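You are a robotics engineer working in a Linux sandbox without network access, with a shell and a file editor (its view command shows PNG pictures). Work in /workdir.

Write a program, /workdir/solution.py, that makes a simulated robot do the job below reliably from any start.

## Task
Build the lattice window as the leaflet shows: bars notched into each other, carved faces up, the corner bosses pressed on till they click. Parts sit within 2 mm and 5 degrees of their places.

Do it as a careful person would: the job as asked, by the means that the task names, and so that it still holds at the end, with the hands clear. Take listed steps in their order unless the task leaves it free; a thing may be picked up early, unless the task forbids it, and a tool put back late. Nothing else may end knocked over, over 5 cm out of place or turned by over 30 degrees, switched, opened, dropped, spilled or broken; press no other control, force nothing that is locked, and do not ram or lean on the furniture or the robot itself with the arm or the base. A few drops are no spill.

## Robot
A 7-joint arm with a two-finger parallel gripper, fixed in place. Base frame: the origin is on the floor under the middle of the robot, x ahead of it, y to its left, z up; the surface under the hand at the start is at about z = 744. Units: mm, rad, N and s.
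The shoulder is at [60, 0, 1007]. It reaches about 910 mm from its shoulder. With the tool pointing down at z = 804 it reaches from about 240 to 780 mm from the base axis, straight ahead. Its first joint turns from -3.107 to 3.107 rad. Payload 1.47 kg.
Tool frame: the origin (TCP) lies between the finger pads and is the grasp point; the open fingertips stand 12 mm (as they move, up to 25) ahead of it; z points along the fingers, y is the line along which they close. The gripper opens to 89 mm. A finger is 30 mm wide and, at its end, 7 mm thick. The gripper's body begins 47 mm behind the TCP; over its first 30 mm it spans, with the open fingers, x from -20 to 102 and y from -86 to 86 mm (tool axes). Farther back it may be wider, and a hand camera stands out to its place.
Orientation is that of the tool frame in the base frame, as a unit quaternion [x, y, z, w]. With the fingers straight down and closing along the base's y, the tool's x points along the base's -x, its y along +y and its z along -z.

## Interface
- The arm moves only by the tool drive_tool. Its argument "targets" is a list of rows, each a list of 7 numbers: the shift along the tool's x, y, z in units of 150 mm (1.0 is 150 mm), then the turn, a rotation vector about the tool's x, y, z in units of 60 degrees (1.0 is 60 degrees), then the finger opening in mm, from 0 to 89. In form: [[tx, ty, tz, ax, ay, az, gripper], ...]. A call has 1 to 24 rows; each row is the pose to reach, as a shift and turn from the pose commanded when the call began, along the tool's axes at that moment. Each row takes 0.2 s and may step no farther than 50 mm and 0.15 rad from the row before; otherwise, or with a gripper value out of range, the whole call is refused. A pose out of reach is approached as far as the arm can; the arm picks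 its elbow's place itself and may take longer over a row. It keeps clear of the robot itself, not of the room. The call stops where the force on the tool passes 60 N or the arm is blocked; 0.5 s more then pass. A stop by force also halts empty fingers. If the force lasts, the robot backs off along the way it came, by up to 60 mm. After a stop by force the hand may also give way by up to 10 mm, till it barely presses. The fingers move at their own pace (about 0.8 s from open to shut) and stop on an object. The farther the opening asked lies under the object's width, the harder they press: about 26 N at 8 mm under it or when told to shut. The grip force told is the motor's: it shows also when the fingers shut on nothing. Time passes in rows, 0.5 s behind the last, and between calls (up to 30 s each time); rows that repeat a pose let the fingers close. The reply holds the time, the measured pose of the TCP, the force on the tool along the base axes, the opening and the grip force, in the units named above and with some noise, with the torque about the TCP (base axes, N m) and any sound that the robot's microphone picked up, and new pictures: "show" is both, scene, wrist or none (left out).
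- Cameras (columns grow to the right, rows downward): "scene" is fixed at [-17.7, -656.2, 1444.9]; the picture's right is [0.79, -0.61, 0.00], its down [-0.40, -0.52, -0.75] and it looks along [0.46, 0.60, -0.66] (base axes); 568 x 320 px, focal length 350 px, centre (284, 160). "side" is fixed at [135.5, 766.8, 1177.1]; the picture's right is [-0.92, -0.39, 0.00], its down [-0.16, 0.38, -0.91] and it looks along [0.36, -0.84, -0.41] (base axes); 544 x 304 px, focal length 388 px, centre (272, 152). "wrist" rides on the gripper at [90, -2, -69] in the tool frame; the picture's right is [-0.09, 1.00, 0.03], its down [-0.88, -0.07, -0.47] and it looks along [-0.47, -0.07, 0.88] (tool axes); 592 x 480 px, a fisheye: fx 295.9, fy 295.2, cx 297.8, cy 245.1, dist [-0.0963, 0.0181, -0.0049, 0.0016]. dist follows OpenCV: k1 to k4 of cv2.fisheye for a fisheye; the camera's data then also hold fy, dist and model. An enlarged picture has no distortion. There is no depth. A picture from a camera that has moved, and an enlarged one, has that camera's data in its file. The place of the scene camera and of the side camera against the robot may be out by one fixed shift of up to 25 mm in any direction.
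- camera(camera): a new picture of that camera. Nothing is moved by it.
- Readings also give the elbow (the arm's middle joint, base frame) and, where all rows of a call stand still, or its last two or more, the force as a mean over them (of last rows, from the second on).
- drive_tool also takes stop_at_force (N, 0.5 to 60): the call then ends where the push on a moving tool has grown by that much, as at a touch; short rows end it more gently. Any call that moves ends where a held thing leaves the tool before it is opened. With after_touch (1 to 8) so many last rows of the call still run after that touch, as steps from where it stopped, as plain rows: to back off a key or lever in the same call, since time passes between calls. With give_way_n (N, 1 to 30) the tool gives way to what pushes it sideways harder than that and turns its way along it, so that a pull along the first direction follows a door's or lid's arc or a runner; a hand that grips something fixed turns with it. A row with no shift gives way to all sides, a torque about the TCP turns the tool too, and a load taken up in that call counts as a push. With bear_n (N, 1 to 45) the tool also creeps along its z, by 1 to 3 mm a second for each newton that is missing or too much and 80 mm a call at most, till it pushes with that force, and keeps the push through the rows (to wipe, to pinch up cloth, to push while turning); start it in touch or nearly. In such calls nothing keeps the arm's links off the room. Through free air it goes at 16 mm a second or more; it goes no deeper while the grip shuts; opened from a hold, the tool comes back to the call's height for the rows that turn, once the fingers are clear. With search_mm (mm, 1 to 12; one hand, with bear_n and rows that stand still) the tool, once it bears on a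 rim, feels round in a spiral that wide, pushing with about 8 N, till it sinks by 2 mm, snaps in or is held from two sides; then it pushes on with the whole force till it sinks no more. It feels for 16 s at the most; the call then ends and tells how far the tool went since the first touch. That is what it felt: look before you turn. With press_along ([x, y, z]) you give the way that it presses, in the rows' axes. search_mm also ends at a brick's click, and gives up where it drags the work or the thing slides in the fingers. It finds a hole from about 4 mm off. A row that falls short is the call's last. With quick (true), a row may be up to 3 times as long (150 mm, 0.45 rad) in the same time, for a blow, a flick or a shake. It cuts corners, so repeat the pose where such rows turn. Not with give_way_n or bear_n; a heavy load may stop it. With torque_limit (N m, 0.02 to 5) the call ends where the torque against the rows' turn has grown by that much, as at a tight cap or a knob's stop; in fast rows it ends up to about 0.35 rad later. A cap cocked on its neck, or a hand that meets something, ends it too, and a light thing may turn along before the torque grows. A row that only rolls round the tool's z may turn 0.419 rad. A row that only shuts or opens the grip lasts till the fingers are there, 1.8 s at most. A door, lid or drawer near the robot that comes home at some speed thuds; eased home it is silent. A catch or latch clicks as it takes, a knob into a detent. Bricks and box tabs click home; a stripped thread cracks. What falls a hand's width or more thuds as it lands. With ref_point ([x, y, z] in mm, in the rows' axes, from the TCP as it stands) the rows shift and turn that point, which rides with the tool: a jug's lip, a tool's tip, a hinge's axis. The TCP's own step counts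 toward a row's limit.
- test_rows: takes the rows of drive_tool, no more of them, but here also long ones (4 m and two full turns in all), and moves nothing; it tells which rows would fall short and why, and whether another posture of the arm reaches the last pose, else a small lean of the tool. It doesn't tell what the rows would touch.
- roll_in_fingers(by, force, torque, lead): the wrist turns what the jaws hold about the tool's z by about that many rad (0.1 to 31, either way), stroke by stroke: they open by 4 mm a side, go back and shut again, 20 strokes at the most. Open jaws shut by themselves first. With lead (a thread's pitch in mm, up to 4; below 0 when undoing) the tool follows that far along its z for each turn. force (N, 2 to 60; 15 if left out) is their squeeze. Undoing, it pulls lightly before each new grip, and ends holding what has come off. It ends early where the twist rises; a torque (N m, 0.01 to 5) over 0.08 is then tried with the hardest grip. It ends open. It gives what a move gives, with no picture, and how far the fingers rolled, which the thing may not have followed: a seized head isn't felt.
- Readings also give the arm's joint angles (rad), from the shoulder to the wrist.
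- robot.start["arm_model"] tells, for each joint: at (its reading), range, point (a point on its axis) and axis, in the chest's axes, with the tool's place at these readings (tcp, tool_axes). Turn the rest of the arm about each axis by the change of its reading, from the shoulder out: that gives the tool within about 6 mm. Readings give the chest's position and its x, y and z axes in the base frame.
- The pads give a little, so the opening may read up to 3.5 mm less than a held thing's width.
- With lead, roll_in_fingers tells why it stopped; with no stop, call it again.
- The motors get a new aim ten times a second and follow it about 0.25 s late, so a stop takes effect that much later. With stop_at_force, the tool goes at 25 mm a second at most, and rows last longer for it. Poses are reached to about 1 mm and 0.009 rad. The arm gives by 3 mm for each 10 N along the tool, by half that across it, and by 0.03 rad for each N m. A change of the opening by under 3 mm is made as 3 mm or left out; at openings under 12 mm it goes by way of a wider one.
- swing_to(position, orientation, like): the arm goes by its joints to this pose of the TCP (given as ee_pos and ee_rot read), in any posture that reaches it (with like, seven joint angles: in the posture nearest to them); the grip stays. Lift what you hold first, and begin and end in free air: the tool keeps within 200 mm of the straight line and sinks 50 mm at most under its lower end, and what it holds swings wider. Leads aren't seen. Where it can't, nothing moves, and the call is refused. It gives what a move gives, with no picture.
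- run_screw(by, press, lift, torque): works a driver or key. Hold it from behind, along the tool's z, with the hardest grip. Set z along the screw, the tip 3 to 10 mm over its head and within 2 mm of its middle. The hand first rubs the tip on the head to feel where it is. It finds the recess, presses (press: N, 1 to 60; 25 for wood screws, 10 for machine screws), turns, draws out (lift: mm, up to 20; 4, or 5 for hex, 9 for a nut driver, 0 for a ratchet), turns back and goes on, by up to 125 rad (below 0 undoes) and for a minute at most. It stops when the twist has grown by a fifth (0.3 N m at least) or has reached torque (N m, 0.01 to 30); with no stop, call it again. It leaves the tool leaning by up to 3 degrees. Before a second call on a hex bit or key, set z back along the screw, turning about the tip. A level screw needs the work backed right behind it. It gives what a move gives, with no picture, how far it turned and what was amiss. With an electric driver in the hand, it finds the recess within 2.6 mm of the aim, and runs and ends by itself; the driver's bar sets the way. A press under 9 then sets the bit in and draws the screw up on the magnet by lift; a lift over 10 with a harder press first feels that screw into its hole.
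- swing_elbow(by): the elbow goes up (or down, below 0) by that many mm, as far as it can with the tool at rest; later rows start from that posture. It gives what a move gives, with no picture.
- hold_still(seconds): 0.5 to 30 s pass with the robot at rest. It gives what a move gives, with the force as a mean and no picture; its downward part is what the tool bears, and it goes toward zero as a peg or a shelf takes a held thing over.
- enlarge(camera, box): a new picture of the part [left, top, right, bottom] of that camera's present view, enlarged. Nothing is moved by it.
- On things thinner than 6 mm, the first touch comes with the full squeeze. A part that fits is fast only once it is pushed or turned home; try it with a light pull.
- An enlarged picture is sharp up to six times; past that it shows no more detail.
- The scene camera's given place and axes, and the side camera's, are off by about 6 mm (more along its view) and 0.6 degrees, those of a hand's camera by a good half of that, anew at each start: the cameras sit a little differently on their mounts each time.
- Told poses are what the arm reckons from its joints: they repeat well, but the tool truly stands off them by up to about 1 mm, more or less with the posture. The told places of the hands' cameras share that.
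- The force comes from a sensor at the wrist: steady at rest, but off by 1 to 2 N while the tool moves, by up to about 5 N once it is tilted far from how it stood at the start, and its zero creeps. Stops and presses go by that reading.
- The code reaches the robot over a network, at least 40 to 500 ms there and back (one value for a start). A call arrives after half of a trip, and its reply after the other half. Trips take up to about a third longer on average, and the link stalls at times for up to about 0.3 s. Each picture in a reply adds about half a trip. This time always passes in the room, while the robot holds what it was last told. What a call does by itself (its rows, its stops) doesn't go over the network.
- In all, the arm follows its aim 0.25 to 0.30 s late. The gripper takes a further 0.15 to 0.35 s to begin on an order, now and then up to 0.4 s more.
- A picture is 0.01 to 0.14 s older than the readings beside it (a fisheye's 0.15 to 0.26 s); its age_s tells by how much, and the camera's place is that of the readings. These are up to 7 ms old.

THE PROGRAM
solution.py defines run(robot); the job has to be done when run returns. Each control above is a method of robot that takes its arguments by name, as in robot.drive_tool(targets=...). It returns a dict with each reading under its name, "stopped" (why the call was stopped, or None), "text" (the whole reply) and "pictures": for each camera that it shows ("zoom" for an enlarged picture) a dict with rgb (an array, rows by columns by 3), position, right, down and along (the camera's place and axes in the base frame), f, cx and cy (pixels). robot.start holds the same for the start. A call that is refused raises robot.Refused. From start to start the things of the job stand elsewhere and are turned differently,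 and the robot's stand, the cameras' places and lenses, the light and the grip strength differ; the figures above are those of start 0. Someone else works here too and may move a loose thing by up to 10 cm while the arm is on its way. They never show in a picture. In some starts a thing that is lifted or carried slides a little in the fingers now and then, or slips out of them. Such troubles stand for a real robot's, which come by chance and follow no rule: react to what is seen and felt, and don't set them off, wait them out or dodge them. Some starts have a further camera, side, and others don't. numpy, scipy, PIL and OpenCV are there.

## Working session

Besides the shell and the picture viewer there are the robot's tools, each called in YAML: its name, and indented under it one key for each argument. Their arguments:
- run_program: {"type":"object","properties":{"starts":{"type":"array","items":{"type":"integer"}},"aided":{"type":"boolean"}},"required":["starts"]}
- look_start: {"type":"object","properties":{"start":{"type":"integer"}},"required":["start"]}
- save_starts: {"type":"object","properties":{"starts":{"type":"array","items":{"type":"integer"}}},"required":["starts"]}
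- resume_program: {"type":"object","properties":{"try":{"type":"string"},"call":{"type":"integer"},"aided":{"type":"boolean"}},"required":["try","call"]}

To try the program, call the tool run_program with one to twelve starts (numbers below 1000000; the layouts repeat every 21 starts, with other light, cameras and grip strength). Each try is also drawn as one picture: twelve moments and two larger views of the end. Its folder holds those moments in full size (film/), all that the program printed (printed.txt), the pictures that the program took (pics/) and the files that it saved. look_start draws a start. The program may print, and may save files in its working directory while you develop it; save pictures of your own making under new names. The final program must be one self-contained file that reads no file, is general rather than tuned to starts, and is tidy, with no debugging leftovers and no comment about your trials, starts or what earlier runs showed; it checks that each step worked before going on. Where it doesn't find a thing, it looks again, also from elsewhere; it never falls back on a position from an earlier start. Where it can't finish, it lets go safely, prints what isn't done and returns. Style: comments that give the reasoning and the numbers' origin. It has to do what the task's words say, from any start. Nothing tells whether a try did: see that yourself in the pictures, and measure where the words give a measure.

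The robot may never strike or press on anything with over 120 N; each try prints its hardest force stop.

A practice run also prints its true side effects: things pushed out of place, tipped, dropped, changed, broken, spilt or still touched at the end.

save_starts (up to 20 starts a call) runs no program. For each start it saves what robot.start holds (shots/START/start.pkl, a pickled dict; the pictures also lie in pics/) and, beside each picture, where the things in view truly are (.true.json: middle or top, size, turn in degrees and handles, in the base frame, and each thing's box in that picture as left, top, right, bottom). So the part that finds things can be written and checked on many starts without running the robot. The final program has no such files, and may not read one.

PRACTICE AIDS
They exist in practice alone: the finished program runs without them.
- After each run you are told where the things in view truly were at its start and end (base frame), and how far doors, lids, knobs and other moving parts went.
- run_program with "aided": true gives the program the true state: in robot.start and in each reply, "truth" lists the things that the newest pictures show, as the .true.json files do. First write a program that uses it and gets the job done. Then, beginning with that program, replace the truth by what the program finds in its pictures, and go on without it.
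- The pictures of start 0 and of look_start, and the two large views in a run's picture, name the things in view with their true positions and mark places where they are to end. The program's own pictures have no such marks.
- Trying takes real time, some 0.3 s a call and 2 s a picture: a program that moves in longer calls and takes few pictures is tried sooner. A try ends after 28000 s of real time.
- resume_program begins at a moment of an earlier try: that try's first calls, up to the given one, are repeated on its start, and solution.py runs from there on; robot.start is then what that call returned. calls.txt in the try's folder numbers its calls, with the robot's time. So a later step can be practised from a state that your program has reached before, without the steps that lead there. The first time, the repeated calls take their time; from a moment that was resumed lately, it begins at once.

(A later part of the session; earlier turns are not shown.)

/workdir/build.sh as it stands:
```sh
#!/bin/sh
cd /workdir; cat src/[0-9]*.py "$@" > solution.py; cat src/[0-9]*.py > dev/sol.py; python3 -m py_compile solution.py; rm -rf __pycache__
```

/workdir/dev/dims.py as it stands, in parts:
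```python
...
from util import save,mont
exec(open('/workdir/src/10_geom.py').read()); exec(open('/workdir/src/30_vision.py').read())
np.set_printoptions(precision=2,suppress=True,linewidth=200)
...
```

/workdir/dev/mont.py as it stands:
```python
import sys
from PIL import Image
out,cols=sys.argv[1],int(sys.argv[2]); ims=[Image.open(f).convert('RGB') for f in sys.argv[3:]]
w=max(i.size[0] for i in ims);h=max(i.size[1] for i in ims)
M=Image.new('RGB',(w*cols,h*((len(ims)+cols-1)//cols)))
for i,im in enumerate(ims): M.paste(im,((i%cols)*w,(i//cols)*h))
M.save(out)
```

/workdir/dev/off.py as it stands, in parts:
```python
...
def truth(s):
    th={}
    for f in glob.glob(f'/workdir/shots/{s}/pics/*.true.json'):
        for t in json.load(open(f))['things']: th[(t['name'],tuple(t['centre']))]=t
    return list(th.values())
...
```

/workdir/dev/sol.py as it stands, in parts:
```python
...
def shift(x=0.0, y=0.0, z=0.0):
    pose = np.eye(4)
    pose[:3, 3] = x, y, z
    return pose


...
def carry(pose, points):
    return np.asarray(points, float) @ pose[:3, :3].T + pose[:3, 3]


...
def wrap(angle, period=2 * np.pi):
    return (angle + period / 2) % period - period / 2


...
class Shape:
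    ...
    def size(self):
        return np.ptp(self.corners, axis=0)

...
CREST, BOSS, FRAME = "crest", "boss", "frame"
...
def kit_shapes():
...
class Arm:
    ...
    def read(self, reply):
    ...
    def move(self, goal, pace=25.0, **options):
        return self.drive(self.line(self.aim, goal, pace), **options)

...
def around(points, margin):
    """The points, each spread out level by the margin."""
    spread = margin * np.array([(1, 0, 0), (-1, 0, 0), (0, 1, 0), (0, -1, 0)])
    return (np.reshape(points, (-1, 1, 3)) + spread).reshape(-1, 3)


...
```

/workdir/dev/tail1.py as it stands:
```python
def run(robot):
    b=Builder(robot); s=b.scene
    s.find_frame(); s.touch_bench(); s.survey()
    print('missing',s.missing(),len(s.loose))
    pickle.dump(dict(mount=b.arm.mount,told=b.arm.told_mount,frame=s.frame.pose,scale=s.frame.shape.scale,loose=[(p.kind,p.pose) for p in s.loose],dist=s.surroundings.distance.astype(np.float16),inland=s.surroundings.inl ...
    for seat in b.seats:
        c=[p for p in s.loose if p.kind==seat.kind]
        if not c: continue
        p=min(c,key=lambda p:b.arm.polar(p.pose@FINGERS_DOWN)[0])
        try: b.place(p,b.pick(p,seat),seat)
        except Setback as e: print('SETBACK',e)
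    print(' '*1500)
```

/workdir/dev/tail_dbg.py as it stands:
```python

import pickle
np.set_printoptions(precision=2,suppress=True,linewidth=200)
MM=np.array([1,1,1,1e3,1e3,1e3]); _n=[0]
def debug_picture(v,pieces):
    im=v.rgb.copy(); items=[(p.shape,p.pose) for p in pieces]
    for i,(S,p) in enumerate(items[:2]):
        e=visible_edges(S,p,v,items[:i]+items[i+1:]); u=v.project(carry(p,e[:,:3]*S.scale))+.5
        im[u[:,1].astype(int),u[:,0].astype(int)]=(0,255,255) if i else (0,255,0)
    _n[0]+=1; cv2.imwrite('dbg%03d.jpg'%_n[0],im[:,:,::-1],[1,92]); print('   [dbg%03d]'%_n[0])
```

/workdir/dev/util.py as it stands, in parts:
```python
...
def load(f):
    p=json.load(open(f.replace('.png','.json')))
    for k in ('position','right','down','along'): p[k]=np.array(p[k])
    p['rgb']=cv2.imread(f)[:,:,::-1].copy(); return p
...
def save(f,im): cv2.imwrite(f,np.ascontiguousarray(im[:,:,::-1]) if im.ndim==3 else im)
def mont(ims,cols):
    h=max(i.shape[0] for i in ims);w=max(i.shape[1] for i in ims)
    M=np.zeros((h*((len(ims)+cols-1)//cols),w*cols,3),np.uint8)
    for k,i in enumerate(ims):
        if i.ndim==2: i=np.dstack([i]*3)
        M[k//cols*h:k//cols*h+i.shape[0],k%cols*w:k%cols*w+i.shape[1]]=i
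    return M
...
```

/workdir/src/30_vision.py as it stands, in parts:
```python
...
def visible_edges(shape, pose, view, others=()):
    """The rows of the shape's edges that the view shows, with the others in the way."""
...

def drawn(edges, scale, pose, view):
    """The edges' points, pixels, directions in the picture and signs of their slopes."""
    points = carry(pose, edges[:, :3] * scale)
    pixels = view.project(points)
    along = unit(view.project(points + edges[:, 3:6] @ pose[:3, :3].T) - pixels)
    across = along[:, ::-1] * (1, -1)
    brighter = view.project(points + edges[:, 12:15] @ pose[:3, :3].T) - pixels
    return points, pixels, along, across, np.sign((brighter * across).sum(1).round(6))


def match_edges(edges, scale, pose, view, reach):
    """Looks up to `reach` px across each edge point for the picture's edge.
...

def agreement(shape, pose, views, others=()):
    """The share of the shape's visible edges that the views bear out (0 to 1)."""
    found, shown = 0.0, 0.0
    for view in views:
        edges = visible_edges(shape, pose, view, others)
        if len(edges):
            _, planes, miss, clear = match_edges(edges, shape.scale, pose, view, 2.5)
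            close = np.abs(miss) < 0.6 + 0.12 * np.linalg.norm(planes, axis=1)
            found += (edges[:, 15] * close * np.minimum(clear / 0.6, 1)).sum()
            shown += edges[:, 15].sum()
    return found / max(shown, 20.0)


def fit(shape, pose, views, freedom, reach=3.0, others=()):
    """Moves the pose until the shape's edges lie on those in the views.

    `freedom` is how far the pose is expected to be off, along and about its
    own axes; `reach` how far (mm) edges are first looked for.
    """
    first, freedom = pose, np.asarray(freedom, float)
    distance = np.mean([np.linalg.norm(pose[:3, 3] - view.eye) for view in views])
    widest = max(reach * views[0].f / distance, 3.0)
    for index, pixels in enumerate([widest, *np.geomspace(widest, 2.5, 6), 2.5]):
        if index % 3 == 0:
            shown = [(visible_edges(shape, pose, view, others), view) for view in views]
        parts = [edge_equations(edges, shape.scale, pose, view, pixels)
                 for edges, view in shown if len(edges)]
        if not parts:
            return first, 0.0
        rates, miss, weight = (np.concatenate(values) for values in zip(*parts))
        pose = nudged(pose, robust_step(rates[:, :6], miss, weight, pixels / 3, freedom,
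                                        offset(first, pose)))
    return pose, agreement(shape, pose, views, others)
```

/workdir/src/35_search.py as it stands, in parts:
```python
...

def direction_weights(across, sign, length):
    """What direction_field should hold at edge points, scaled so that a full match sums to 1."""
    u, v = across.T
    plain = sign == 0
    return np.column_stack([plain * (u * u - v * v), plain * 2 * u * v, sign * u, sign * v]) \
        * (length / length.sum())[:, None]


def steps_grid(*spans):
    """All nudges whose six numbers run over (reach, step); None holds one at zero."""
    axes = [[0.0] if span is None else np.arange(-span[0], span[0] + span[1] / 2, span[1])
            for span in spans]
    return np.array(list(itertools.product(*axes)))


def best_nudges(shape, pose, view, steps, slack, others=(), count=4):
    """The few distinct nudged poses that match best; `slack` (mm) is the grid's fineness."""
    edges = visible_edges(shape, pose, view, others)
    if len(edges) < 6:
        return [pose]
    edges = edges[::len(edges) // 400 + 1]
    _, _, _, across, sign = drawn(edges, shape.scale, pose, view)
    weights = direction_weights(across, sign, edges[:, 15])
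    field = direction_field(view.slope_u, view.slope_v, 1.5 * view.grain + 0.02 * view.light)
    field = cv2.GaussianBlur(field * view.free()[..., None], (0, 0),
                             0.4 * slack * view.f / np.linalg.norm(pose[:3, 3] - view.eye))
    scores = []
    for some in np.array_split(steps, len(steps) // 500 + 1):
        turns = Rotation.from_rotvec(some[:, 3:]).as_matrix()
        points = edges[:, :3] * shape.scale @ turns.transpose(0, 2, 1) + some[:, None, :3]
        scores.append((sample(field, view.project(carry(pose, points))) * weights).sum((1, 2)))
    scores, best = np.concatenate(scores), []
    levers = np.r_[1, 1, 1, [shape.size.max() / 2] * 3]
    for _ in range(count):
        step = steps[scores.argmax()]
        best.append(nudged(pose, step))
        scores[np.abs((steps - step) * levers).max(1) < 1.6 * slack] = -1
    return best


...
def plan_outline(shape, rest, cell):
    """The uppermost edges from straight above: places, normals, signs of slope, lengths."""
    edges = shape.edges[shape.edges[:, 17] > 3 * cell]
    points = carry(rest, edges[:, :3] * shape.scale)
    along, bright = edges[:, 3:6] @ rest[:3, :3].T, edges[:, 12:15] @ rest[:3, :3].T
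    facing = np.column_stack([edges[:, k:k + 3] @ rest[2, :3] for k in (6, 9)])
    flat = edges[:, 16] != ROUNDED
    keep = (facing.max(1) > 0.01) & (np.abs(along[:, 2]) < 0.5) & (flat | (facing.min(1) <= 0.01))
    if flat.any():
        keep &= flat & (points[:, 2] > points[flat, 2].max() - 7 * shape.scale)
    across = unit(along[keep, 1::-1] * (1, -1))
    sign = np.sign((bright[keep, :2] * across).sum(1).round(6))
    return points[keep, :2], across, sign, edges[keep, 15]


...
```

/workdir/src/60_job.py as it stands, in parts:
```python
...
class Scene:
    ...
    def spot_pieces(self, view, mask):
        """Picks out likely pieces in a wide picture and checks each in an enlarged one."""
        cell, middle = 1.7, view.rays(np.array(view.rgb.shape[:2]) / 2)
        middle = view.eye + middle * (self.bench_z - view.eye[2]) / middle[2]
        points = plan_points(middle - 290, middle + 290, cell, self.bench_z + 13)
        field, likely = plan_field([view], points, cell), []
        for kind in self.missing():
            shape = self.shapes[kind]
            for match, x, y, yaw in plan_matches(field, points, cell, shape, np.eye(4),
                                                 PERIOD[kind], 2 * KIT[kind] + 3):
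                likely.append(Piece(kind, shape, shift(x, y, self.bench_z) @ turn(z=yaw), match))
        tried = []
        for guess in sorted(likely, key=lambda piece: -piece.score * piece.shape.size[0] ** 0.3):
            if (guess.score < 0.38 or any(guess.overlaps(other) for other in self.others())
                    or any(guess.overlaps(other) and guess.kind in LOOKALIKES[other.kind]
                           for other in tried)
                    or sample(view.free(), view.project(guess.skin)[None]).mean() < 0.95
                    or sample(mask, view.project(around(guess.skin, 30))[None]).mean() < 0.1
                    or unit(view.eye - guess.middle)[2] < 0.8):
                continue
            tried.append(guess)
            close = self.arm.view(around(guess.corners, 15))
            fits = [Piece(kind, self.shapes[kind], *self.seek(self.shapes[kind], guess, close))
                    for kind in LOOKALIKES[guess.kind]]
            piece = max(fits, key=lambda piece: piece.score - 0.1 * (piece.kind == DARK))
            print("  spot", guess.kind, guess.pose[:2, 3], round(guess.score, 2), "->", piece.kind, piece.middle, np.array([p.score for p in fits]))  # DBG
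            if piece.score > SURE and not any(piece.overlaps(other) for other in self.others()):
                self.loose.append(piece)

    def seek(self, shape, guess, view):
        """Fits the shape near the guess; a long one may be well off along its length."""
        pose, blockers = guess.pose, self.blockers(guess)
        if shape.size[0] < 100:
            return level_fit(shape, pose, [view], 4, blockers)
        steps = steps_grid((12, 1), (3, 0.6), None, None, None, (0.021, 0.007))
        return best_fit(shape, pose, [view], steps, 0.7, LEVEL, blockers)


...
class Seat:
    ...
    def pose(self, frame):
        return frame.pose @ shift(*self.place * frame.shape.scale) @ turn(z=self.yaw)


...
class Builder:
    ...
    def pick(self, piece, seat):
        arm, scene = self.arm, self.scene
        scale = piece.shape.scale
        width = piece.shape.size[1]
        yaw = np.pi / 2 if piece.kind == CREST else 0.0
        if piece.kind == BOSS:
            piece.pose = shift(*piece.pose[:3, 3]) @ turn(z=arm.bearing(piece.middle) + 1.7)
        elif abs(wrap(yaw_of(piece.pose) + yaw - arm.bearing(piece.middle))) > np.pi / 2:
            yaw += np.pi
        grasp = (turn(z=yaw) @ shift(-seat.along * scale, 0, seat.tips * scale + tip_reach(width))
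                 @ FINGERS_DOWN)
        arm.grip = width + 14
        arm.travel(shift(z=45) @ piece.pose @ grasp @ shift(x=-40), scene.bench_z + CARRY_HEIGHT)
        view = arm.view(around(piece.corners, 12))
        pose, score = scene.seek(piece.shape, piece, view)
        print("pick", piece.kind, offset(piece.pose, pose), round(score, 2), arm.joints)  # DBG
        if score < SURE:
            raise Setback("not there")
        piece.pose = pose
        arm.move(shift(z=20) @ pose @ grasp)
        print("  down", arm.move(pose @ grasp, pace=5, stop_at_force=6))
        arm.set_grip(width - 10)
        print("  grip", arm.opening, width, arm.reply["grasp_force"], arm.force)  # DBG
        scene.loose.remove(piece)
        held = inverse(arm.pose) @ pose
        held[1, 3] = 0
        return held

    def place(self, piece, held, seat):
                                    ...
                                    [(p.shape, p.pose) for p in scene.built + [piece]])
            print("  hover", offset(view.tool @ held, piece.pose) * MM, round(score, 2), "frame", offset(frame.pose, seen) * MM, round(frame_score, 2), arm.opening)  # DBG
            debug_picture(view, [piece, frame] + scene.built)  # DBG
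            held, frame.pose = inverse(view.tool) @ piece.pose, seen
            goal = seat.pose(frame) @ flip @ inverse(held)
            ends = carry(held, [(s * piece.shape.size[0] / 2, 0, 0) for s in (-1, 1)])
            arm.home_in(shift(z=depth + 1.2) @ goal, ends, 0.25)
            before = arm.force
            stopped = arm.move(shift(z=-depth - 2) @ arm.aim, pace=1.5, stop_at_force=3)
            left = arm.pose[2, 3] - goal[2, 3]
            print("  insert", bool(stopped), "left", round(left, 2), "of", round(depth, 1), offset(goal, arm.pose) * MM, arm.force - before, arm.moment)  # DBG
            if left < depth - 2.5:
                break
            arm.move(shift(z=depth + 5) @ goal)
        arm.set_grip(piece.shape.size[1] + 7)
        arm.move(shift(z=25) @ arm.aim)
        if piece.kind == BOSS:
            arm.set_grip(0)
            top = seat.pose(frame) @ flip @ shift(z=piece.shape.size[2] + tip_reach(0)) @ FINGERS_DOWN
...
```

```bash
cd /workdir; grep "  spot" runs/008_start0/printed.txt | cut -c1-160; grep -v "  spot" runs/008_start0/printed.txt | cut -c1-200 | sed -n 71,130p; cd runs/008_start0; python3 ../../dev/mont.py /tmp/m.png 3 dbg001.jpg dbg002.jpg dbg003.jpg dbg004.jpg dbg005.jpg dbg006.jpg
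```

```text
  spot cross moulding [ 386.12 -378.82] 0.76 -> cross moulding [ 387.33 -378.16  749.85] [0.24 1.  ]
  spot cross moulding [ 501.72 -372.02] 0.75 -> cross moulding [ 503.26 -371.39  750.02] [0.26 1.  ]
  spot side moulding [ 462.62 -334.62] 0.74 -> side moulding [ 463.23 -333.63  749.73] [0.99 0.35]
  spot side moulding [ 330.02 -368.62] 0.69 -> side moulding [ 329.61 -368.    749.05] [0.84 0.3 ]
  spot pale bar [ 443.92 -178.22] 0.64 -> pale bar [ 447.05 -179.14  752.2 ] [0.24 0.18]
  spot pale bar [ 275.62 -509.72] 0.55 -> pale bar [ 275.31 -516.21  752.26] [0.23 0.16]
  spot pale bar [ 481.32 -373.72] 0.54 -> dark bar [ 482.29 -367.23  752.2 ] [0.23 0.09]
  spot crest [ 564.62 -451.92] 0.75 -> crest [ 565.81 -452.16  751.24] [0.64]
  spot boss [ 520.42 -506.32] 0.74 -> boss [ 523.17 -507.16  751.81] [0.78]
  spot pale bar [614.93 -70.92] 0.62 -> dark bar [615.03 -65.69 751.99] [0.31 0.2 ]
  spot boss [ 609.83 -310.62] 0.79 -> boss [ 611.85 -312.36  751.49] [0.59]
  spot boss [682.93 -36.92] 0.57 -> boss [686.92 -31.51 751.8 ] [0.88]
  spot pale bar [439.61 249.71] 0.77 -> pale bar [438.59 256.47 752.16] [0.37 0.32]
  spot pale bar [482.11 229.31] 0.69 -> pale bar [481.61 230.16 752.4 ] [0.22 0.32]
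  spot pale bar [618.11 -51.19] 0.65 -> dark bar [618.55 -57.08 752.07] [0.41 0.21]
  spot pale bar [562.01  98.41] 0.62 -> dark bar [557.69  97.74 752.02] [0.36 0.16]
  spot dark bar [507.61 220.81] 0.43 -> pale bar [508.25 230.5  752.01] [0.54 0.73]
  spot boss [548.41 220.81] 0.43 -> boss [547.   224.85 751.71] [0.19]
  spot boss [684.41 147.71] 0.42 -> boss [681.8  147.37 751.67] [0.23]
  spot boss [482.11 152.81] 0.41 -> boss [478.5  157.73 751.69] [0.19]
  spot pale bar [378.5  271.08] 0.74 -> dark bar [378.4  271.02 751.99] [0.37 0.19]
  spot pale bar [431.2  254.08] 0.72 -> pale bar [432.02 256.42 752.09] [0.82 0.99]
  spot pale bar [475.4  233.68] 0.64 -> pale bar [474.83 233.58 751.88] [0.71 0.95]
  spot pale bar [662.4  226.88] 0.61 -> pale bar [661.86 227.44 751.67] [0.78 0.99]
  spot dark bar [550.2  303.38] 0.55 -> dark bar [551.   303.97 752.52] [0.88 0.17]
  spot dark bar [557.   106.18] 0.49 -> dark bar [556.61 107.5  752.62] [0.88 0.32]
  spot dark bar [370.07 271.33] 0.53 -> dark bar [369.99 273.72 752.41] [0.9  0.26]
  spot dark bar [322.47 443.03] 0.41 -> dark bar [321.59 435.1  752.17] [0.6  0.24]
  spot boss [502.67 344.43] 0.5 -> boss [505.36 339.41 751.69] [0.22]
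  spot boss [325.87 614.73] 0.48 -> boss [325.96 617.56 751.71] [0.27]
  spot boss [312.27 585.83] 0.41 -> boss [313.62 587.06 751.73] [0.27]
  spot boss [506.57 344.67] 0.51 -> boss [510.06 344.49 751.68] [0.22]
  spot boss [863.93  79.28] 0.4 -> boss [864.93  82.41 751.66] [0.28]
  spot boss [ 653.86 -399.2 ] 0.8 -> boss [ 653.86 -399.23  751.58] [0.62]
  spot boss [ 759.26 -292.1 ] 0.48 -> boss [ 761.21 -291.82  751.67] [0.37]
  spot boss [ 759.26 -310.8 ] 0.43 -> boss [ 760.72 -310.    751.7 ] [0.44]
   home 8 0.12
  insert True left 13.99 of 15.8 [ -0.25  -0.08 -13.99   5.54  -5.21  -0.13] [-0.1  0.   1.2] [-0.03  0.05 -0.01]
  hover [-0.01 -0.01  0.03 -0.1   1.21  0.01] 0.96 frame [-0.19  0.03 -0.07  0.52  1.04  0.76] 0.37 10.0
   [dbg012]
   home 6 0.29
  insert True left 14.54 of 15.8 [  0.55  -0.   -14.55  -1.42  -0.76   0.62] [0.2 0.4 0.7] [-0.04  0.07 -0.04]
  hover [-0.02 -0.03  0.03 -2.53  0.62 -0.09] 0.96 frame [-0.09  0.2   0.06  0.49  0.89  0.02] 0.35 10.0
   [dbg013]
   home 8 0.06
  insert True left 14.36 of 15.8 [  0.49  -0.16 -14.36  -4.84  -1.86   0.77] [0.2 0.1 0.9] [-0.03  0.03  0.  ]
  check [-0.1   0.26  9.4  -5.2   3.95  1.89] 0.06 380.5
   [dbg014]
pick crest [ 0.06  1.11  0.28  0.    0.   -0.  ] 0.88 [-0.44  0.82 -0.36  1.33  0.31  1.04  0.69]
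  down None
  grip 54.8 47.2578001577829 26.2 [-0.4 -0.2  0.6]
  hover [  0.1    0.13   0.02  17.38  -1.6  -10.03] 0.86 frame [-1.35 -0.31 -0.94 -0.61 -0.37 -5.78] 0.1 54.8
   [dbg015]
   home 13 1.63
  insert True left 15.86 of 9.8 [  1.33   0.2  -15.89  -4.7    1.74  -2.16] [  1.3   0.1 -13.6] [-0.08  0.03 -0.02]
  hover [ 0.05  0.05  0.02 -4.04 -9.22  7.97] 0.76 frame [-0.49 -0.79 -0.45 -0.16  0.03 -0.8 ] 0.1 55.2
   [dbg016]
   home 13 2.51
  insert True left 16.05 of 9.8 [  2.01  -0.03 -16.09  -7.97  -2.33   1.23] [ -1.2   1.  -14.1] [-0.09  0.03 -0.02]
  hover [ -0.02  -0.1    0.07 -12.31  -3.75  -7.76] 0.79 frame [-1.51 -0.6  -0.7  -0.61 -0.31  3.26] 0.11 55.2
   [dbg017]
   home 13 3.29
  insert True left 15.79 of 9.8 [  2.67   0.2  -15.81  -6.71   7.79  -1.89] [ -1.4   1.  -18.1] [-0.04  0.01  0.  ]
  hover [  0.21  -1.02   0.   -17.83 -46.48  20.17] 0.6 frame [-0.25  0.04 -0.06 -0.07 -0.11  0.41] 0.1 55.5
   [dbg018]
   home 13 2.38
  insert True left 15.58 of 9.8 [  2.56  -0.93 -15.52  -6.48   4.45   0.34] [ -1.    0.2 -11.1] [-0.03  0.03 -0.01]
  check [  0.61   0.22   0.9  -20.28  10.16   1.36] 0.11 469.1
   [dbg019]
pick side moulding [-0.7  -0.46  0.79  0.   -0.    0.  ] 0.51 [-0.43  0.13 -0.44  2.39  0.08  0.64  0.73]
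SETBACK not there
pick side moulding [-0.67 -0.36  0.81  0.   -0.    0.  ] 0.49 [-0.43  0.13 -0.44  2.39  0.09  0.64  0.72]
SETBACK not there
pick cross moulding [-0.67 -0.28  0.37  0.   -0.    0.  ] 0.6 [-0.39  0.27 -0.4   2.2   0.16  0.7   0.89]
  down stopped in row 3: the force on the tool changed by as much as was asked; the commanded pose now lies on the row's line, as far along as the tool got
  grip 55.2 23.62890007889145 24.8 [0.  0.  0.2]
  hover [-2.14 -2.29  0.8  -3.19 10.46  1.98] 0.12 frame [ 0.97 -1.01 -0.22 -0.24  0.07  5.46] 0.07 55.2
   [dbg020]
   home 9 0.44
  insert False left 0.07 of 13.8 [ 0.25 -0.5  -0.07 -3.61  2.3   4.3 ] [-0.2  0.6  2.8] [-0.12  0.    0.01]
  check [  0.45   1.34  -6.77 -21.6  -96.97  -7.53] 0.23 505.5
   [dbg021]
pick cross moulding [-0.92 -0.3   0.19 -0.    0.    0.  ] 0.71 [-0.31  0.43 -0.26  1.95  0.16  0.78  1.05]
  down stopped in row 3: the force on the tool changed by as much as was asked; the commanded pose now lies on the row's line, as far along as the tool got
  grip 55.2 23.62890007889145 24.6 [0.4 0.  0.3]
  hover [-0.95 -2.14  0.02 15.4  11.94 -1.44] 0.06 frame [ 1.    1.22 -1.13  0.3  -0.88  2.87] 0.17 54.8
   [dbg022]
   home 0 0.22
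  insert False left -0.15 of 13.8 [ 0.24 -0.24  0.15 -5.73 -4.35  2.68] [-0.2 -0.3  0.2] [0.   0.02 0.  ]
  check [-1.   -0.36 -7.37 -2.45  8.56  8.53] 0.08 526.5
   [dbg023]
pick boss [-0.25 -0.05  0.18 -0.   -0.    0.  ] 0.44 [-0.35  0.74  0.32  1.45 -0.26  0.99 -1.62]
SETBACK not there
pick boss [-0.24 -0.09  0.11 -0.   -0.   -0.  ] 0.44 [-0.35  0.74  0.32  1.45 -0.26  0.99 -1.62]
SETBACK not there
pick boss [-0.26 -0.05  0.24 -0.   -0.    0.  ] 0.44 [-0.35  0.74  0.32  1.46 -0.25  0.99 -1.62]
```

View /tmp/m.png

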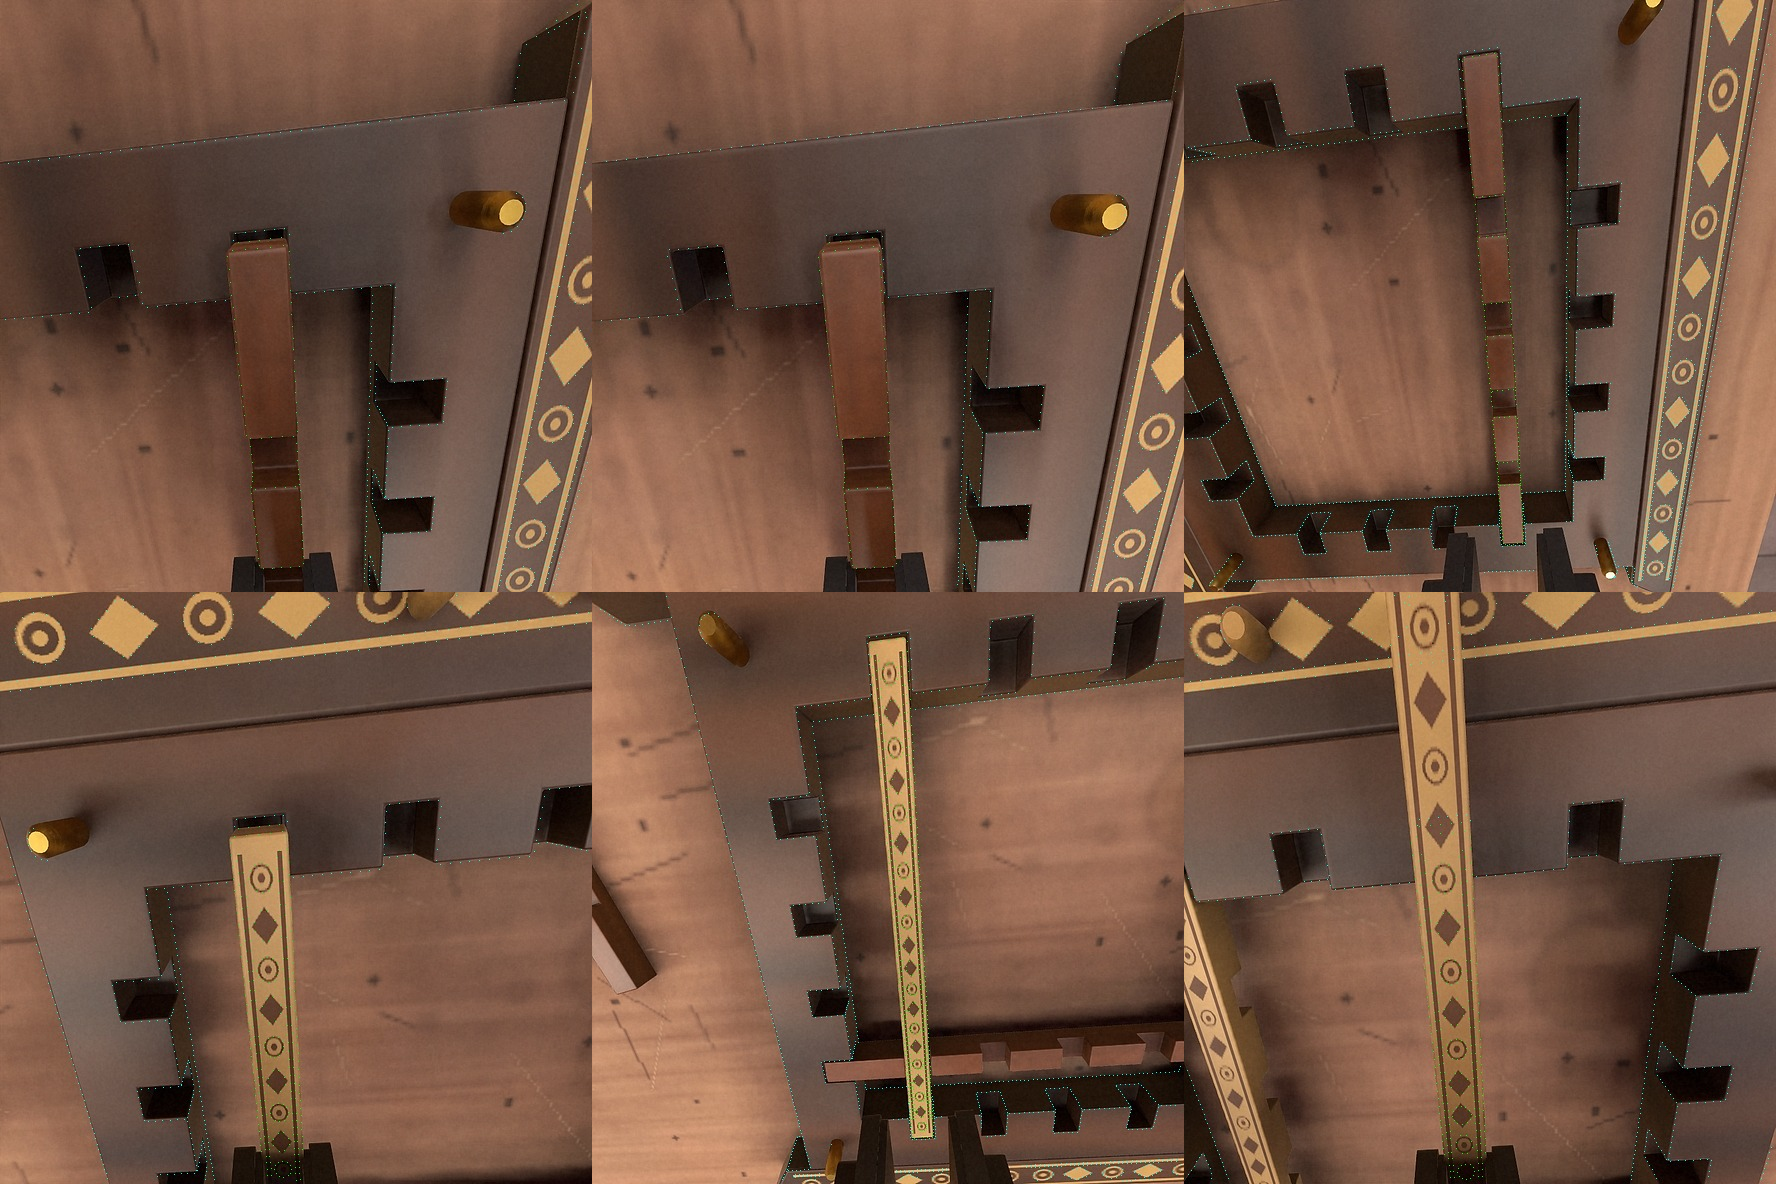

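```bash
cd /workdir
cd dev; cat > t5.py <<'E'
from off import *
st=pickle.load(open('../runs/008_start0/state.pkl','rb'))
d=st['dist'].astype(np.float32); h=(d<0).sum(0)
im=np.zeros(h.shape+(3,),np.uint8); im[st['inland']>0]=(90,90,90); im[h>0]=np.c_[100+5*h[h>0],0*h[h>0],0*h[h>0]]
im=cv2.resize(im,None,fx=4,fy=4,interpolation=cv2.INTER_NEAREST)
S=kit_shapes()
for k,p in st['loose']+[(FRAME,st['frame'])]:
    u=(carry(p,S[k].corners)[:,:2]-(95,-905))*.4; cv2.polylines(im,[cv2.convexHull(u.astype(np.int32))],True,(0,255,0))
im=np.ascontiguousarray(im.transpose(1,0,2)[::-1,::-1])
a=[cv2.resize(cv2.imread(f'../runs/008_start0/dbg{n:03d}.jpg')[:,:,::-1],(420,420)) for n in (10,15)]
sc=cv2.resize(cv2.imread('../start0/pics/000_scene.png')[:,:,::-1],(745,420))
save('/tmp/m.png',mont([np.hstack([im,a[0]]),np.hstack([sc,a[1]])],1))
E
python3 t5.py
```

```text
(no output)
```

View /tmp/m.png

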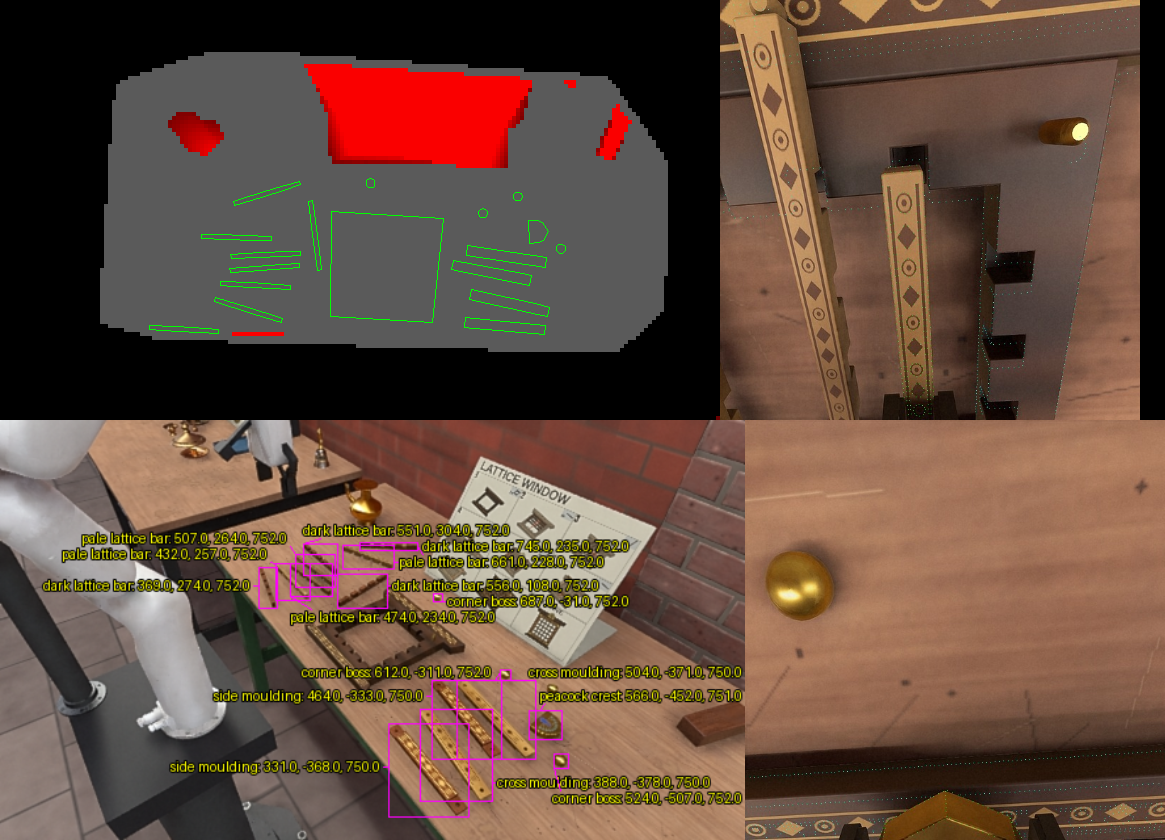

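save_starts:
  starts: [21,22,23,24,25,26,27,28,29,30,31,32,33,34,35,36,37,38,39,40]

```text
shots/21: start.pkl, pics/000_scene.true.json, pics/000_wrist.true.json, pics/000_side.true.json
shots/22: start.pkl, pics/000_scene.true.json, pics/000_wrist.true.json, pics/000_side.true.json
shots/23: start.pkl, pics/000_scene.true.json, pics/000_wrist.true.json, pics/000_side.true.json
shots/24: start.pkl, pics/000_scene.true.json, pics/000_wrist.true.json, pics/000_side.true.json
shots/25: start.pkl, pics/000_scene.true.json, pics/000_wrist.true.json, pics/000_side.true.json
shots/26: start.pkl, pics/000_scene.true.json, pics/000_wrist.true.json, pics/000_side.true.json
shots/27: start.pkl, pics/000_scene.true.json, pics/000_wrist.true.json, pics/000_side.true.json
shots/28: start.pkl, pics/000_scene.true.json, pics/000_wrist.true.json, pics/000_side.true.json
shots/29: start.pkl, pics/000_scene.true.json, pics/000_wrist.true.json, pics/000_side.true.json
shots/30: start.pkl, pics/000_scene.true.json, pics/000_wrist.true.json, pics/000_side.true.json
shots/31: start.pkl, pics/000_scene.true.json, pics/000_wrist.true.json, pics/000_side.true.json
shots/32: start.pkl, pics/000_scene.true.json, pics/000_wrist.true.json, pics/000_side.true.json
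shots/33: start.pkl, pics/000_scene.true.json, pics/000_wrist.true.json, pics/000_side.true.json
shots/34: start.pkl, pics/000_scene.true.json, pics/000_wrist.true.json, pics/000_side.true.json
shots/35: start.pkl, pics/000_scene.true.json, pics/000_wrist.true.json, pics/000_side.true.json
shots/36: start.pkl, pics/000_scene.true.json, pics/000_wrist.true.json, pics/000_side.true.json
shots/37: start.pkl, pics/000_scene.true.json, pics/000_wrist.true.json, pics/000_side.true.json
shots/38: start.pkl, pics/000_scene.true.json, pics/000_wrist.true.json, pics/000_side.true.json
shots/39: start.pkl, pics/000_scene.true.json, pics/000_wrist.true.json, pics/000_side.true.json
shots/40: start.pkl, pics/000_scene.true.json, pics/000_wrist.true.json, pics/000_side.true.json
```

```bash
cd /workdir/dev; cat > t6.py <<'E'
from off import *
for s in (0,21,13,34):
    print(s,[(t['name'][:4],*map(int,t['centre'][:2])) for t in truth(s)][:16])
print(truth(0)[0])
for s in list(range(20))+list(range(21,41)):
    T=truth(s); r=sorted([(round(np.hypot(t['centre'][0]-60,t['centre'][1])),t['name'][:5],round(abs(np.degrees(wrap(np.radians(t.get('turn_deg',t.get('turn',0)))-np.arctan2(t['centre'][1],t['centre'][0]-60),np.pi))))) for t in T])[::-1][:2]
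    print(s,r,end='; ')
E
python3 t6.py
```

```text
0 [('dark', 369, 274), ('pale', 432, 257), ('dark', 556, 108), ('pale', 507, 264), ('dark', 551, 304), ('pale', 474, 234), ('dark', 745, 235), ('pale', 661, 228), ('side', 331, -368), ('cros', 388, -378), ('side', 464, -333), ('cros', 504, -371), ('peac', 566, -452), ('corn', 524, -507), ('corn', 687, -31), ('corn', 612, -311)]
21 [('dark', 369, 274), ('pale', 432, 257), ('dark', 556, 108), ('pale', 507, 264), ('dark', 551, 304), ('pale', 474, 234), ('dark', 745, 235), ('pale', 661, 227), ('side', 331, -368), ('cros', 388, -378), ('side', 464, -334), ('cros', 504, -371), ('peac', 566, -452), ('corn', 524, -507), ('corn', 687, -31), ('corn', 612, -312)]
13 [('dark', 430, 330), ('pale', 467, 258), ('dark', 512, 254), ('pale', 521, -382), ('dark', 463, -404), ('pale', 632, 218), ('dark', 679, 211), ('pale', 585, 286), ('side', 362, -335), ('cros', 435, -331), ('side', 754, 170), ('cros', 896, 216), ('peac', 672, -424), ('corn', 729, -453), ('corn', 672, -490), ('corn', 691, -134)]
34 [('dark', 430, 330), ('pale', 467, 258), ('dark', 512, 254), ('pale', 521, -382), ('dark', 463, -404), ('pale', 632, 218), ('dark', 679, 211), ('pale', 585, 286), ('side', 362, -335), ('cros', 435, -331), ('side', 754, 170), ('cros', 896, 216), ('peac', 672, -424), ('corn', 729, -453), ('corn', 672, -490), ('corn', 691, -134)]
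{'name': 'dark lattice bar', 'centre': [369.0, 274.0, 752.0], 'size': [171.0, 10.0, 16.0], 'yaw': -107.0, 'tilt': 0, 'foot_top_z': [744.0, 760.0], 'box': [197, 112, 211, 143]}
0 [(724, 'dark ', 19), (687, 'corne', 48)]; 1 [(769, 'corne', 33), (763, 'dark ', 12)]; 2 [(763, 'dark ', 26), (704, 'peaco', 32)]; 3 [(757, 'cross', 34), (733, 'peaco', 29)]; 4 [(771, 'cross', 10), (650, 'corne', 22)]; 5 [(795, 'corne', 29), (761, 'dark ', 27)]; 6 [(703, 'dark ', 38), (630, 'corne', 12)]; 7 [(805, 'pale ', 26), (682, 'corne', 6)]; 8 [(829, 'cross', 31), (757, 'peaco', 19)]; 9 [(834, 'dark ', 26), (795, 'corne', 17)]; 10 [(758, 'dark ', 9), (723, 'corne', 36)]; 11 [(751, 'peaco', 27), (735, 'dark ', 25)]; 12 [(779, 'peaco', 33), (758, 'side ', 19)]; 13 [(863, 'cross', 14), (808, 'corne', 34)]; 14 [(743, 'pale ', 28), (694, 'corne', 31)]; 15 [(796, 'cross', 46), (788, 'dark ', 7)]; 16 [(798, 'dark ', 31), (778, 'peaco', 33)]; 17 [(758, 'peaco', 23), (743, 'side ', 39)]; 18 [(777, 'peaco', 41), (772, 'dark ', 52)]; 19 [(750, 'pale ', 39), (707, 'corne', 8)]; 21 [(724, 'dark ', 19), (687, 'corne', 48)]; 22 [(769, 'corne', 33), (763, 'dark ', 12)]; 23 [(763, 'dark ', 26), (704, 'peaco', 32)]; 24 [(757, 'cross', 34), (733, 'peaco', 29)]; 25 [(771, 'cross', 10), (650, 'corne', 22)]; 26 [(795, 'corne', 29), (761, 'dark ', 27)]; 27 [(703, 'dark ', 38), (630, 'corne', 12)]; 28 [(805, 'pale ', 26), (682, 'corne', 6)]; 29 [(829, 'cross', 31), (757, 'peaco', 19)]; 30 [(834, 'dark ', 26), (795, 'corne', 17)]; 31 [(758, 'dark ', 9), (723, 'corne', 36)]; 32 [(751, 'peaco', 27), (735, 'dark ', 25)]; 33 [(779, 'peaco', 33), (758, 'side ', 19)]; 34 [(863, 'cross', 14), (808, 'corne', 34)]; 35 [(743, 'pale ', 28), (694, 'corne', 31)]; 36 [(796, 'cross', 46), (788, 'dark ', 7)]; 37 [(798, 'dark ', 31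), (778, 'peaco', 33)]; 38 [(758, 'peaco', 23), (743, 'side ', 39)]; 39 [(777, 'peaco', 41), (772, 'dark ', 52)]; 40 [(750, 'pale ', 39), (707, 'corne', 8)]; 
```

```bash
cd /workdir; python3 - <<'E'
p='src/30_vision.py'; s=open(p).read()
a=s.index('def agreement'); b=s.index('def fit(')
s=s[:a]+'''def agreement(shape, pose, views, others=()):
    """The share of the shape's visible edges that the views bear out (0 to 1).

    Lengthwise edges and the rest are judged apart, since any straight line,
    such as the bench's edge, bears out the lengthwise ones.
    """
    found, shown = np.zeros(2), np.zeros(2)
    for view in views:
        edges = visible_edges(shape, pose, view, others)
        if len(edges):
            _, planes, miss, clear = match_edges(edges, shape.scale, pose, view, 2.5)
            close = np.abs(miss) < 0.6 + 0.12 * np.linalg.norm(planes, axis=1)
            group = lengthwise(edges).astype(int)
            found += np.bincount(group, edges[:, 15] * close * np.minimum(clear / 0.6, 1), 2)
            shown += np.bincount(group, edges[:, 15], 2)
    overall = found.sum() / max(shown.sum(), 20.0)
    return float(np.sqrt(np.prod((found + 10 * overall) / (shown + 10))))


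'''+s[b:]
s=s.replace('''def drawn(edges''','''def lengthwise(edges):
    return np.abs(edges[:, 3]) > 0.999


def drawn(edges''')
open(p,'w').write(s)
p='src/35_search.py'; s=open(p).read()
s=s.replace("weights = direction_weights(across, sign, edges[:, 15])","weights = direction_weights(across, sign, telling(edges))")
s=s.replace("return points[keep, :2], across, sign, edges[keep, 15]","return points[keep, :2], across, sign, telling(edges[keep])")
s=s.replace('''def direction_weights''','''def telling(edges):
    """How much each edge point counts in a search: lengthwise edges tell little."""
    return edges[:, 15] * np.where(lengthwise(edges), 0.4, 1)


def direction_weights''')
open(p,'w').write(s)
p='src/60_job.py'; s=open(p).read()
s=s.replace("close = self.arm.view(around(guess.corners, 15))","close = self.arm.view(around(guess.corners, 15 + guess.shape.size[0] / 8))")
s=s.replace("steps = steps_grid((12, 1), (3, 0.6)","steps = steps_grid((40, 1), (3, 0.6)")
s=s.replace("        yaw = np.pi / 2 if piece.kind == CREST else 0.0\n","        yaw = 0.0\n")
s=s.replace("""            stopped = arm.move(shift(z=-depth - 2) @ arm.aim, pace=1.5, stop_at_force=3)
            left = arm.pose[2, 3] - goal[2, 3]
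""","""            bottom = shift(z=-depth - 2) @ arm.aim
            stopped = arm.move(bottom, pace=1.5, stop_at_force=3)
            left = arm.pose[2, 3] - goal[2, 3]
            if 1 < left < depth - 2.2:
                print("  first", round(left, 2))
                stopped = arm.move(bottom, pace=1.5, stop_at_force=8)
                left = arm.pose[2, 3] - goal[2, 3]
""")
open(p,'w').write(s)
p='dev/tail1.py'; s=open(p).read()
s=s.replace("""        except Setback as e: print('SETBACK',e)""","""        except Setback as e: print('SETBACK',e, b.arm.reply['text'], list(b.arm.reply))""")
open(p,'w').write(s)
E
./build.sh dev/tail_dbg.py dev/tail1.py
```

```text
(no output)
```

run_program:
  starts: [6,0]

```text
start 6: the program ran to its end; ended at 780 s after 522 calls; force stops 0; side effects: none; picture: runs/010_start6/film.png
truly, at the start (base frame, mm): dark lattice bar middle [271.0, 336.0, 739.0], turned 98.0 degrees; pale lattice bar middle [373.0, -299.0, 739.0], turned -83.0 degrees; dark lattice bar middle [381.0, 306.0, 739.0], turned -99.0 degrees; pale lattice bar middle [436.0, 297.0, 739.0], turned -79.0 degrees; dark lattice bar middle [615.0, 431.0, 739.0], turned 92.0 degrees; pale lattice bar middle [541.0, 341.0, 739.0], turned -89.0 degrees; dark lattice bar middle [472.0, 387.0, 739.0], turned -91.0 degrees; pale lattice bar middle [647.0, 206.0, 739.0], turned -102.0 degrees; side moulding middle [339.0, 364.0, 737.0], turned 90.0 degrees; cross moulding middle [449.0, -287.0, 737.0], turned -96.0 degrees; side moulding middle [517.0, -334.0, 737.0], turned 105.0 degrees; cross moulding middle [558.0, -272.0, 737.0], turned -75.0 degrees; peacock crest middle [652.0, -200.0, 738.0], turned 153.0 degrees; corner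 boss middle [676.0, -131.0, 738.0], turned 64.0 degrees; corner boss middle [532.0, -134.0, 738.0], turned -166.0 degrees; corner boss middle [637.0, 52.0, 738.0], turned -69.0 degrees
truly, at the end (base frame, mm): dark lattice bar middle [409.0, 38.0, 746.0], turned 95.0 degrees; pale lattice bar middle [451.0, 89.0, 746.0], turned 5.0 degrees; dark lattice bar middle [440.0, 41.0, 746.0], turned -84.0 degrees; pale lattice bar middle [454.0, 58.0, 746.0], turned -174.0 degrees; dark lattice bar middle [502.0, 47.0, 746.0], turned 95.0 degrees; pale lattice bar middle [458.0, 27.0, 746.0], turned -175.0 degrees; dark lattice bar middle [471.0, 44.0, 746.0], turned -84.0 degrees; pale lattice bar middle [460.0, -4.0, 746.0], turned -175.0 degrees; side moulding middle [448.0, 127.0, 760.0], turned 6.0 degrees; cross moulding middle [372.0, 35.0, 760.0], turned 96.0 degrees; side moulding middle [464.0, -43.0, 760.0], turned -175.0 degrees; cross moulding middle [541.0, 51.0, 760.0], turned 95.0 degrees; peacock crest middle [582.0, 55.0, 761.0], turned -85.0 degrees; corner boss middle [532.0, 135.0, 773.0], turned -104.0 degrees; corner boss middle [363.0, 119.0, 773.0], turned 28.0 degrees; corner boss middle [379.0, -50.0, 773.0], turned -69.0 degrees
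  2.67  0.  ] 0.73 frame [-0.29  1.17  2.94  2.83 -1.78 -9.32] 0.83 20.9
   [dbg038]
   home 13 0.88
  first 5.18
  insert False left 1.38 of 7.7 [ 0.35 -0.08 -1.39 -5.52 -0.97  2.85] [-0.1 -1.2  5.9] [0.   0.11 0.  ]
t: 776.2
ee_pos: [552.4, -33.9, 804.8]
ee_rot: [0.672, 0.74, 0.0, 0.009]
wrist_force: [-10.5, 0.3, 35.8]
moment: [0.09, 0.44, 0.0]
opening: 0.0
grasp_force: 14.3
joint angles: [-0.656, 0.382, 0.606, 2.142, -0.353, 0.696, -1.482]
elbow: [197.1, -68.1, 1263.1]
joints allow a turn about the tool's z of: [5.411, -2.094]
chest position: [-1.0, 0.1, 1007.0]
chest axes: [[1.0, 0.0, 0.0009], [0.0, 1.0, -0.0001], [-0.0009, 0.0001, 1.0]]
heard: snap dict_keys(['stopped', 'text', 't', 'ee_pos', 'ee_rot', 'wrist_force', 'moment', 'opening', 'grasp_force', 'joint angles', 'elbow', "joints allow a turn about the tool's z of", 'chest position', 'chest axes', 'heard', 'pictures']) [-0.01  4.18 -1.12 -0.01 -0.01 -0.  ]
  check [ 0.43 -0.22  1.02 -4.53 20.57  0.  ] 0.97 779.6
   [dbg039]

start 0: the program ran to its end; ended at 706 s after 500 calls; force stops 0; side effects: none; picture: runs/010_start0/film.png
truly, at the start (base frame, mm): dark lattice bar middle [369.0, 274.0, 752.0], turned -107.0 degrees; pale lattice bar middle [432.0, 257.0, 752.0], turned 87.0 degrees; dark lattice bar middle [556.0, 108.0, 752.0], turned 8.0 degrees; pale lattice bar middle [507.0, 264.0, 752.0], turned -88.0 degrees; dark lattice bar middle [551.0, 304.0, 752.0], turned 88.0 degrees; pale lattice bar middle [474.0, 234.0, 752.0], turned -86.0 degrees; dark lattice bar middle [745.0, 235.0, 752.0], turned -43.0 degrees; pale lattice bar middle [661.0, 228.0, 752.0], turned -73.0 degrees; side moulding middle [331.0, -368.0, 750.0], turned 84.0 degrees; cross moulding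 middle [388.0, -378.0, 750.0], turned -103.0 degrees; side moulding middle [464.0, -333.0, 750.0], turned -101.0 degrees; cross moulding middle [504.0, -371.0, 750.0], turned -99.0 degrees; peacock crest middle [566.0, -452.0, 751.0], turned -179.0 degrees; corner boss middle [524.0, -507.0, 752.0], turned 175.0 degrees; corner boss middle [687.0, -31.0, 752.0], turned 81.0 degrees; corner boss middle [612.0, -311.0, 752.0], turned -23.0 degrees
truly, at the end (base frame, mm): dark lattice bar middle [423.0, -62.0, 760.0], turned 87.0 degrees; pale lattice bar middle [473.0, -17.0, 760.0], turned -4.0 degrees; dark lattice bar middle [556.0, 108.0, 752.0], turned 8.0 degrees; pale lattice bar middle [516.0, 217.0, 752.0], turned -99.0 degrees; dark lattice bar middle [454.0, -63.0, 760.0], turned -93.0 degrees; pale lattice bar middle [471.0, -49.0, 760.0], turned 176.0 degrees; dark lattice bar middle [486.0, -65.0, 760.0], turned -93.0 degrees; pale lattice bar middle [467.0, -112.0, 760.0], turned 177.0 degrees; side moulding middle [476.0, 22.0, 774.0], turned 176.0 degrees; cross moulding middle [383.0, -59.0, 774.0], turned -94.0 degrees; side moulding middle [465.0, -151.0, 774.0], turned -3.0 degrees; cross moulding middle [557.0, -70.0, 774.0], turned -93.0 degrees; peacock crest middle [598.0, -72.0, 775.0], turned -93.0 degrees; corner boss middle [610.0, -219.0, 752.0], turned 109.0 degrees; corner boss middle [389.0, 27.0, 788.0], turned -108.0 degrees; corner boss middle [378.0, -146.0, 788.0], turned -4.0 degrees
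 ] 0.92 frame [ 0.62 -0.01 -0.2  -0.36 -1.86 -1.54] 0.95 21.2
   [dbg033]
   home 0 0.23
  first 1.25
  insert False left 1.15 of 7.9 [-0.61 -0.03 -1.15 -1.28 -4.69 -0.93] [-1.  -2.2  3.8] [-0.05  0.09  0.  ]
t: 702.5
ee_pos: [551.8, -157.3, 819.1]
ee_rot: [0.728, 0.685, -0.001, 0.001]
wrist_force: [-14.9, 4.5, 33.6]
moment: [0.09, 0.52, -0.01]
opening: 0.0
grasp_force: 20.6
joint angles: [-0.473, 0.361, 0.173, 2.037, -0.094, 0.75, -1.752]
elbow: [198.9, -60.7, 1262.9]
joints allow a turn about the tool's z of: [5.585, -1.92]
chest position: [-0.7, 0.4, 1007.0]
chest axes: [[1.0, 0.0, 0.001], [0.0, 1.0, -0.0003], [-0.001, 0.0003, 1.0]]
heard: snap dict_keys(['stopped', 'text', 't', 'ee_pos', 'ee_rot', 'wrist_force', 'moment', 'opening', 'grasp_force', 'joint angles', 'elbow', "joints allow a turn about the tool's z of", 'chest position', 'chest axes', 'heard', 'pictures']) [-0.2   1.45 -0.57 -0.   -0.   -0.  ]
  check [  0.41   0.25   1.58 -14.32  -8.05  -0.14] 0.92 705.8
   [dbg034]
```

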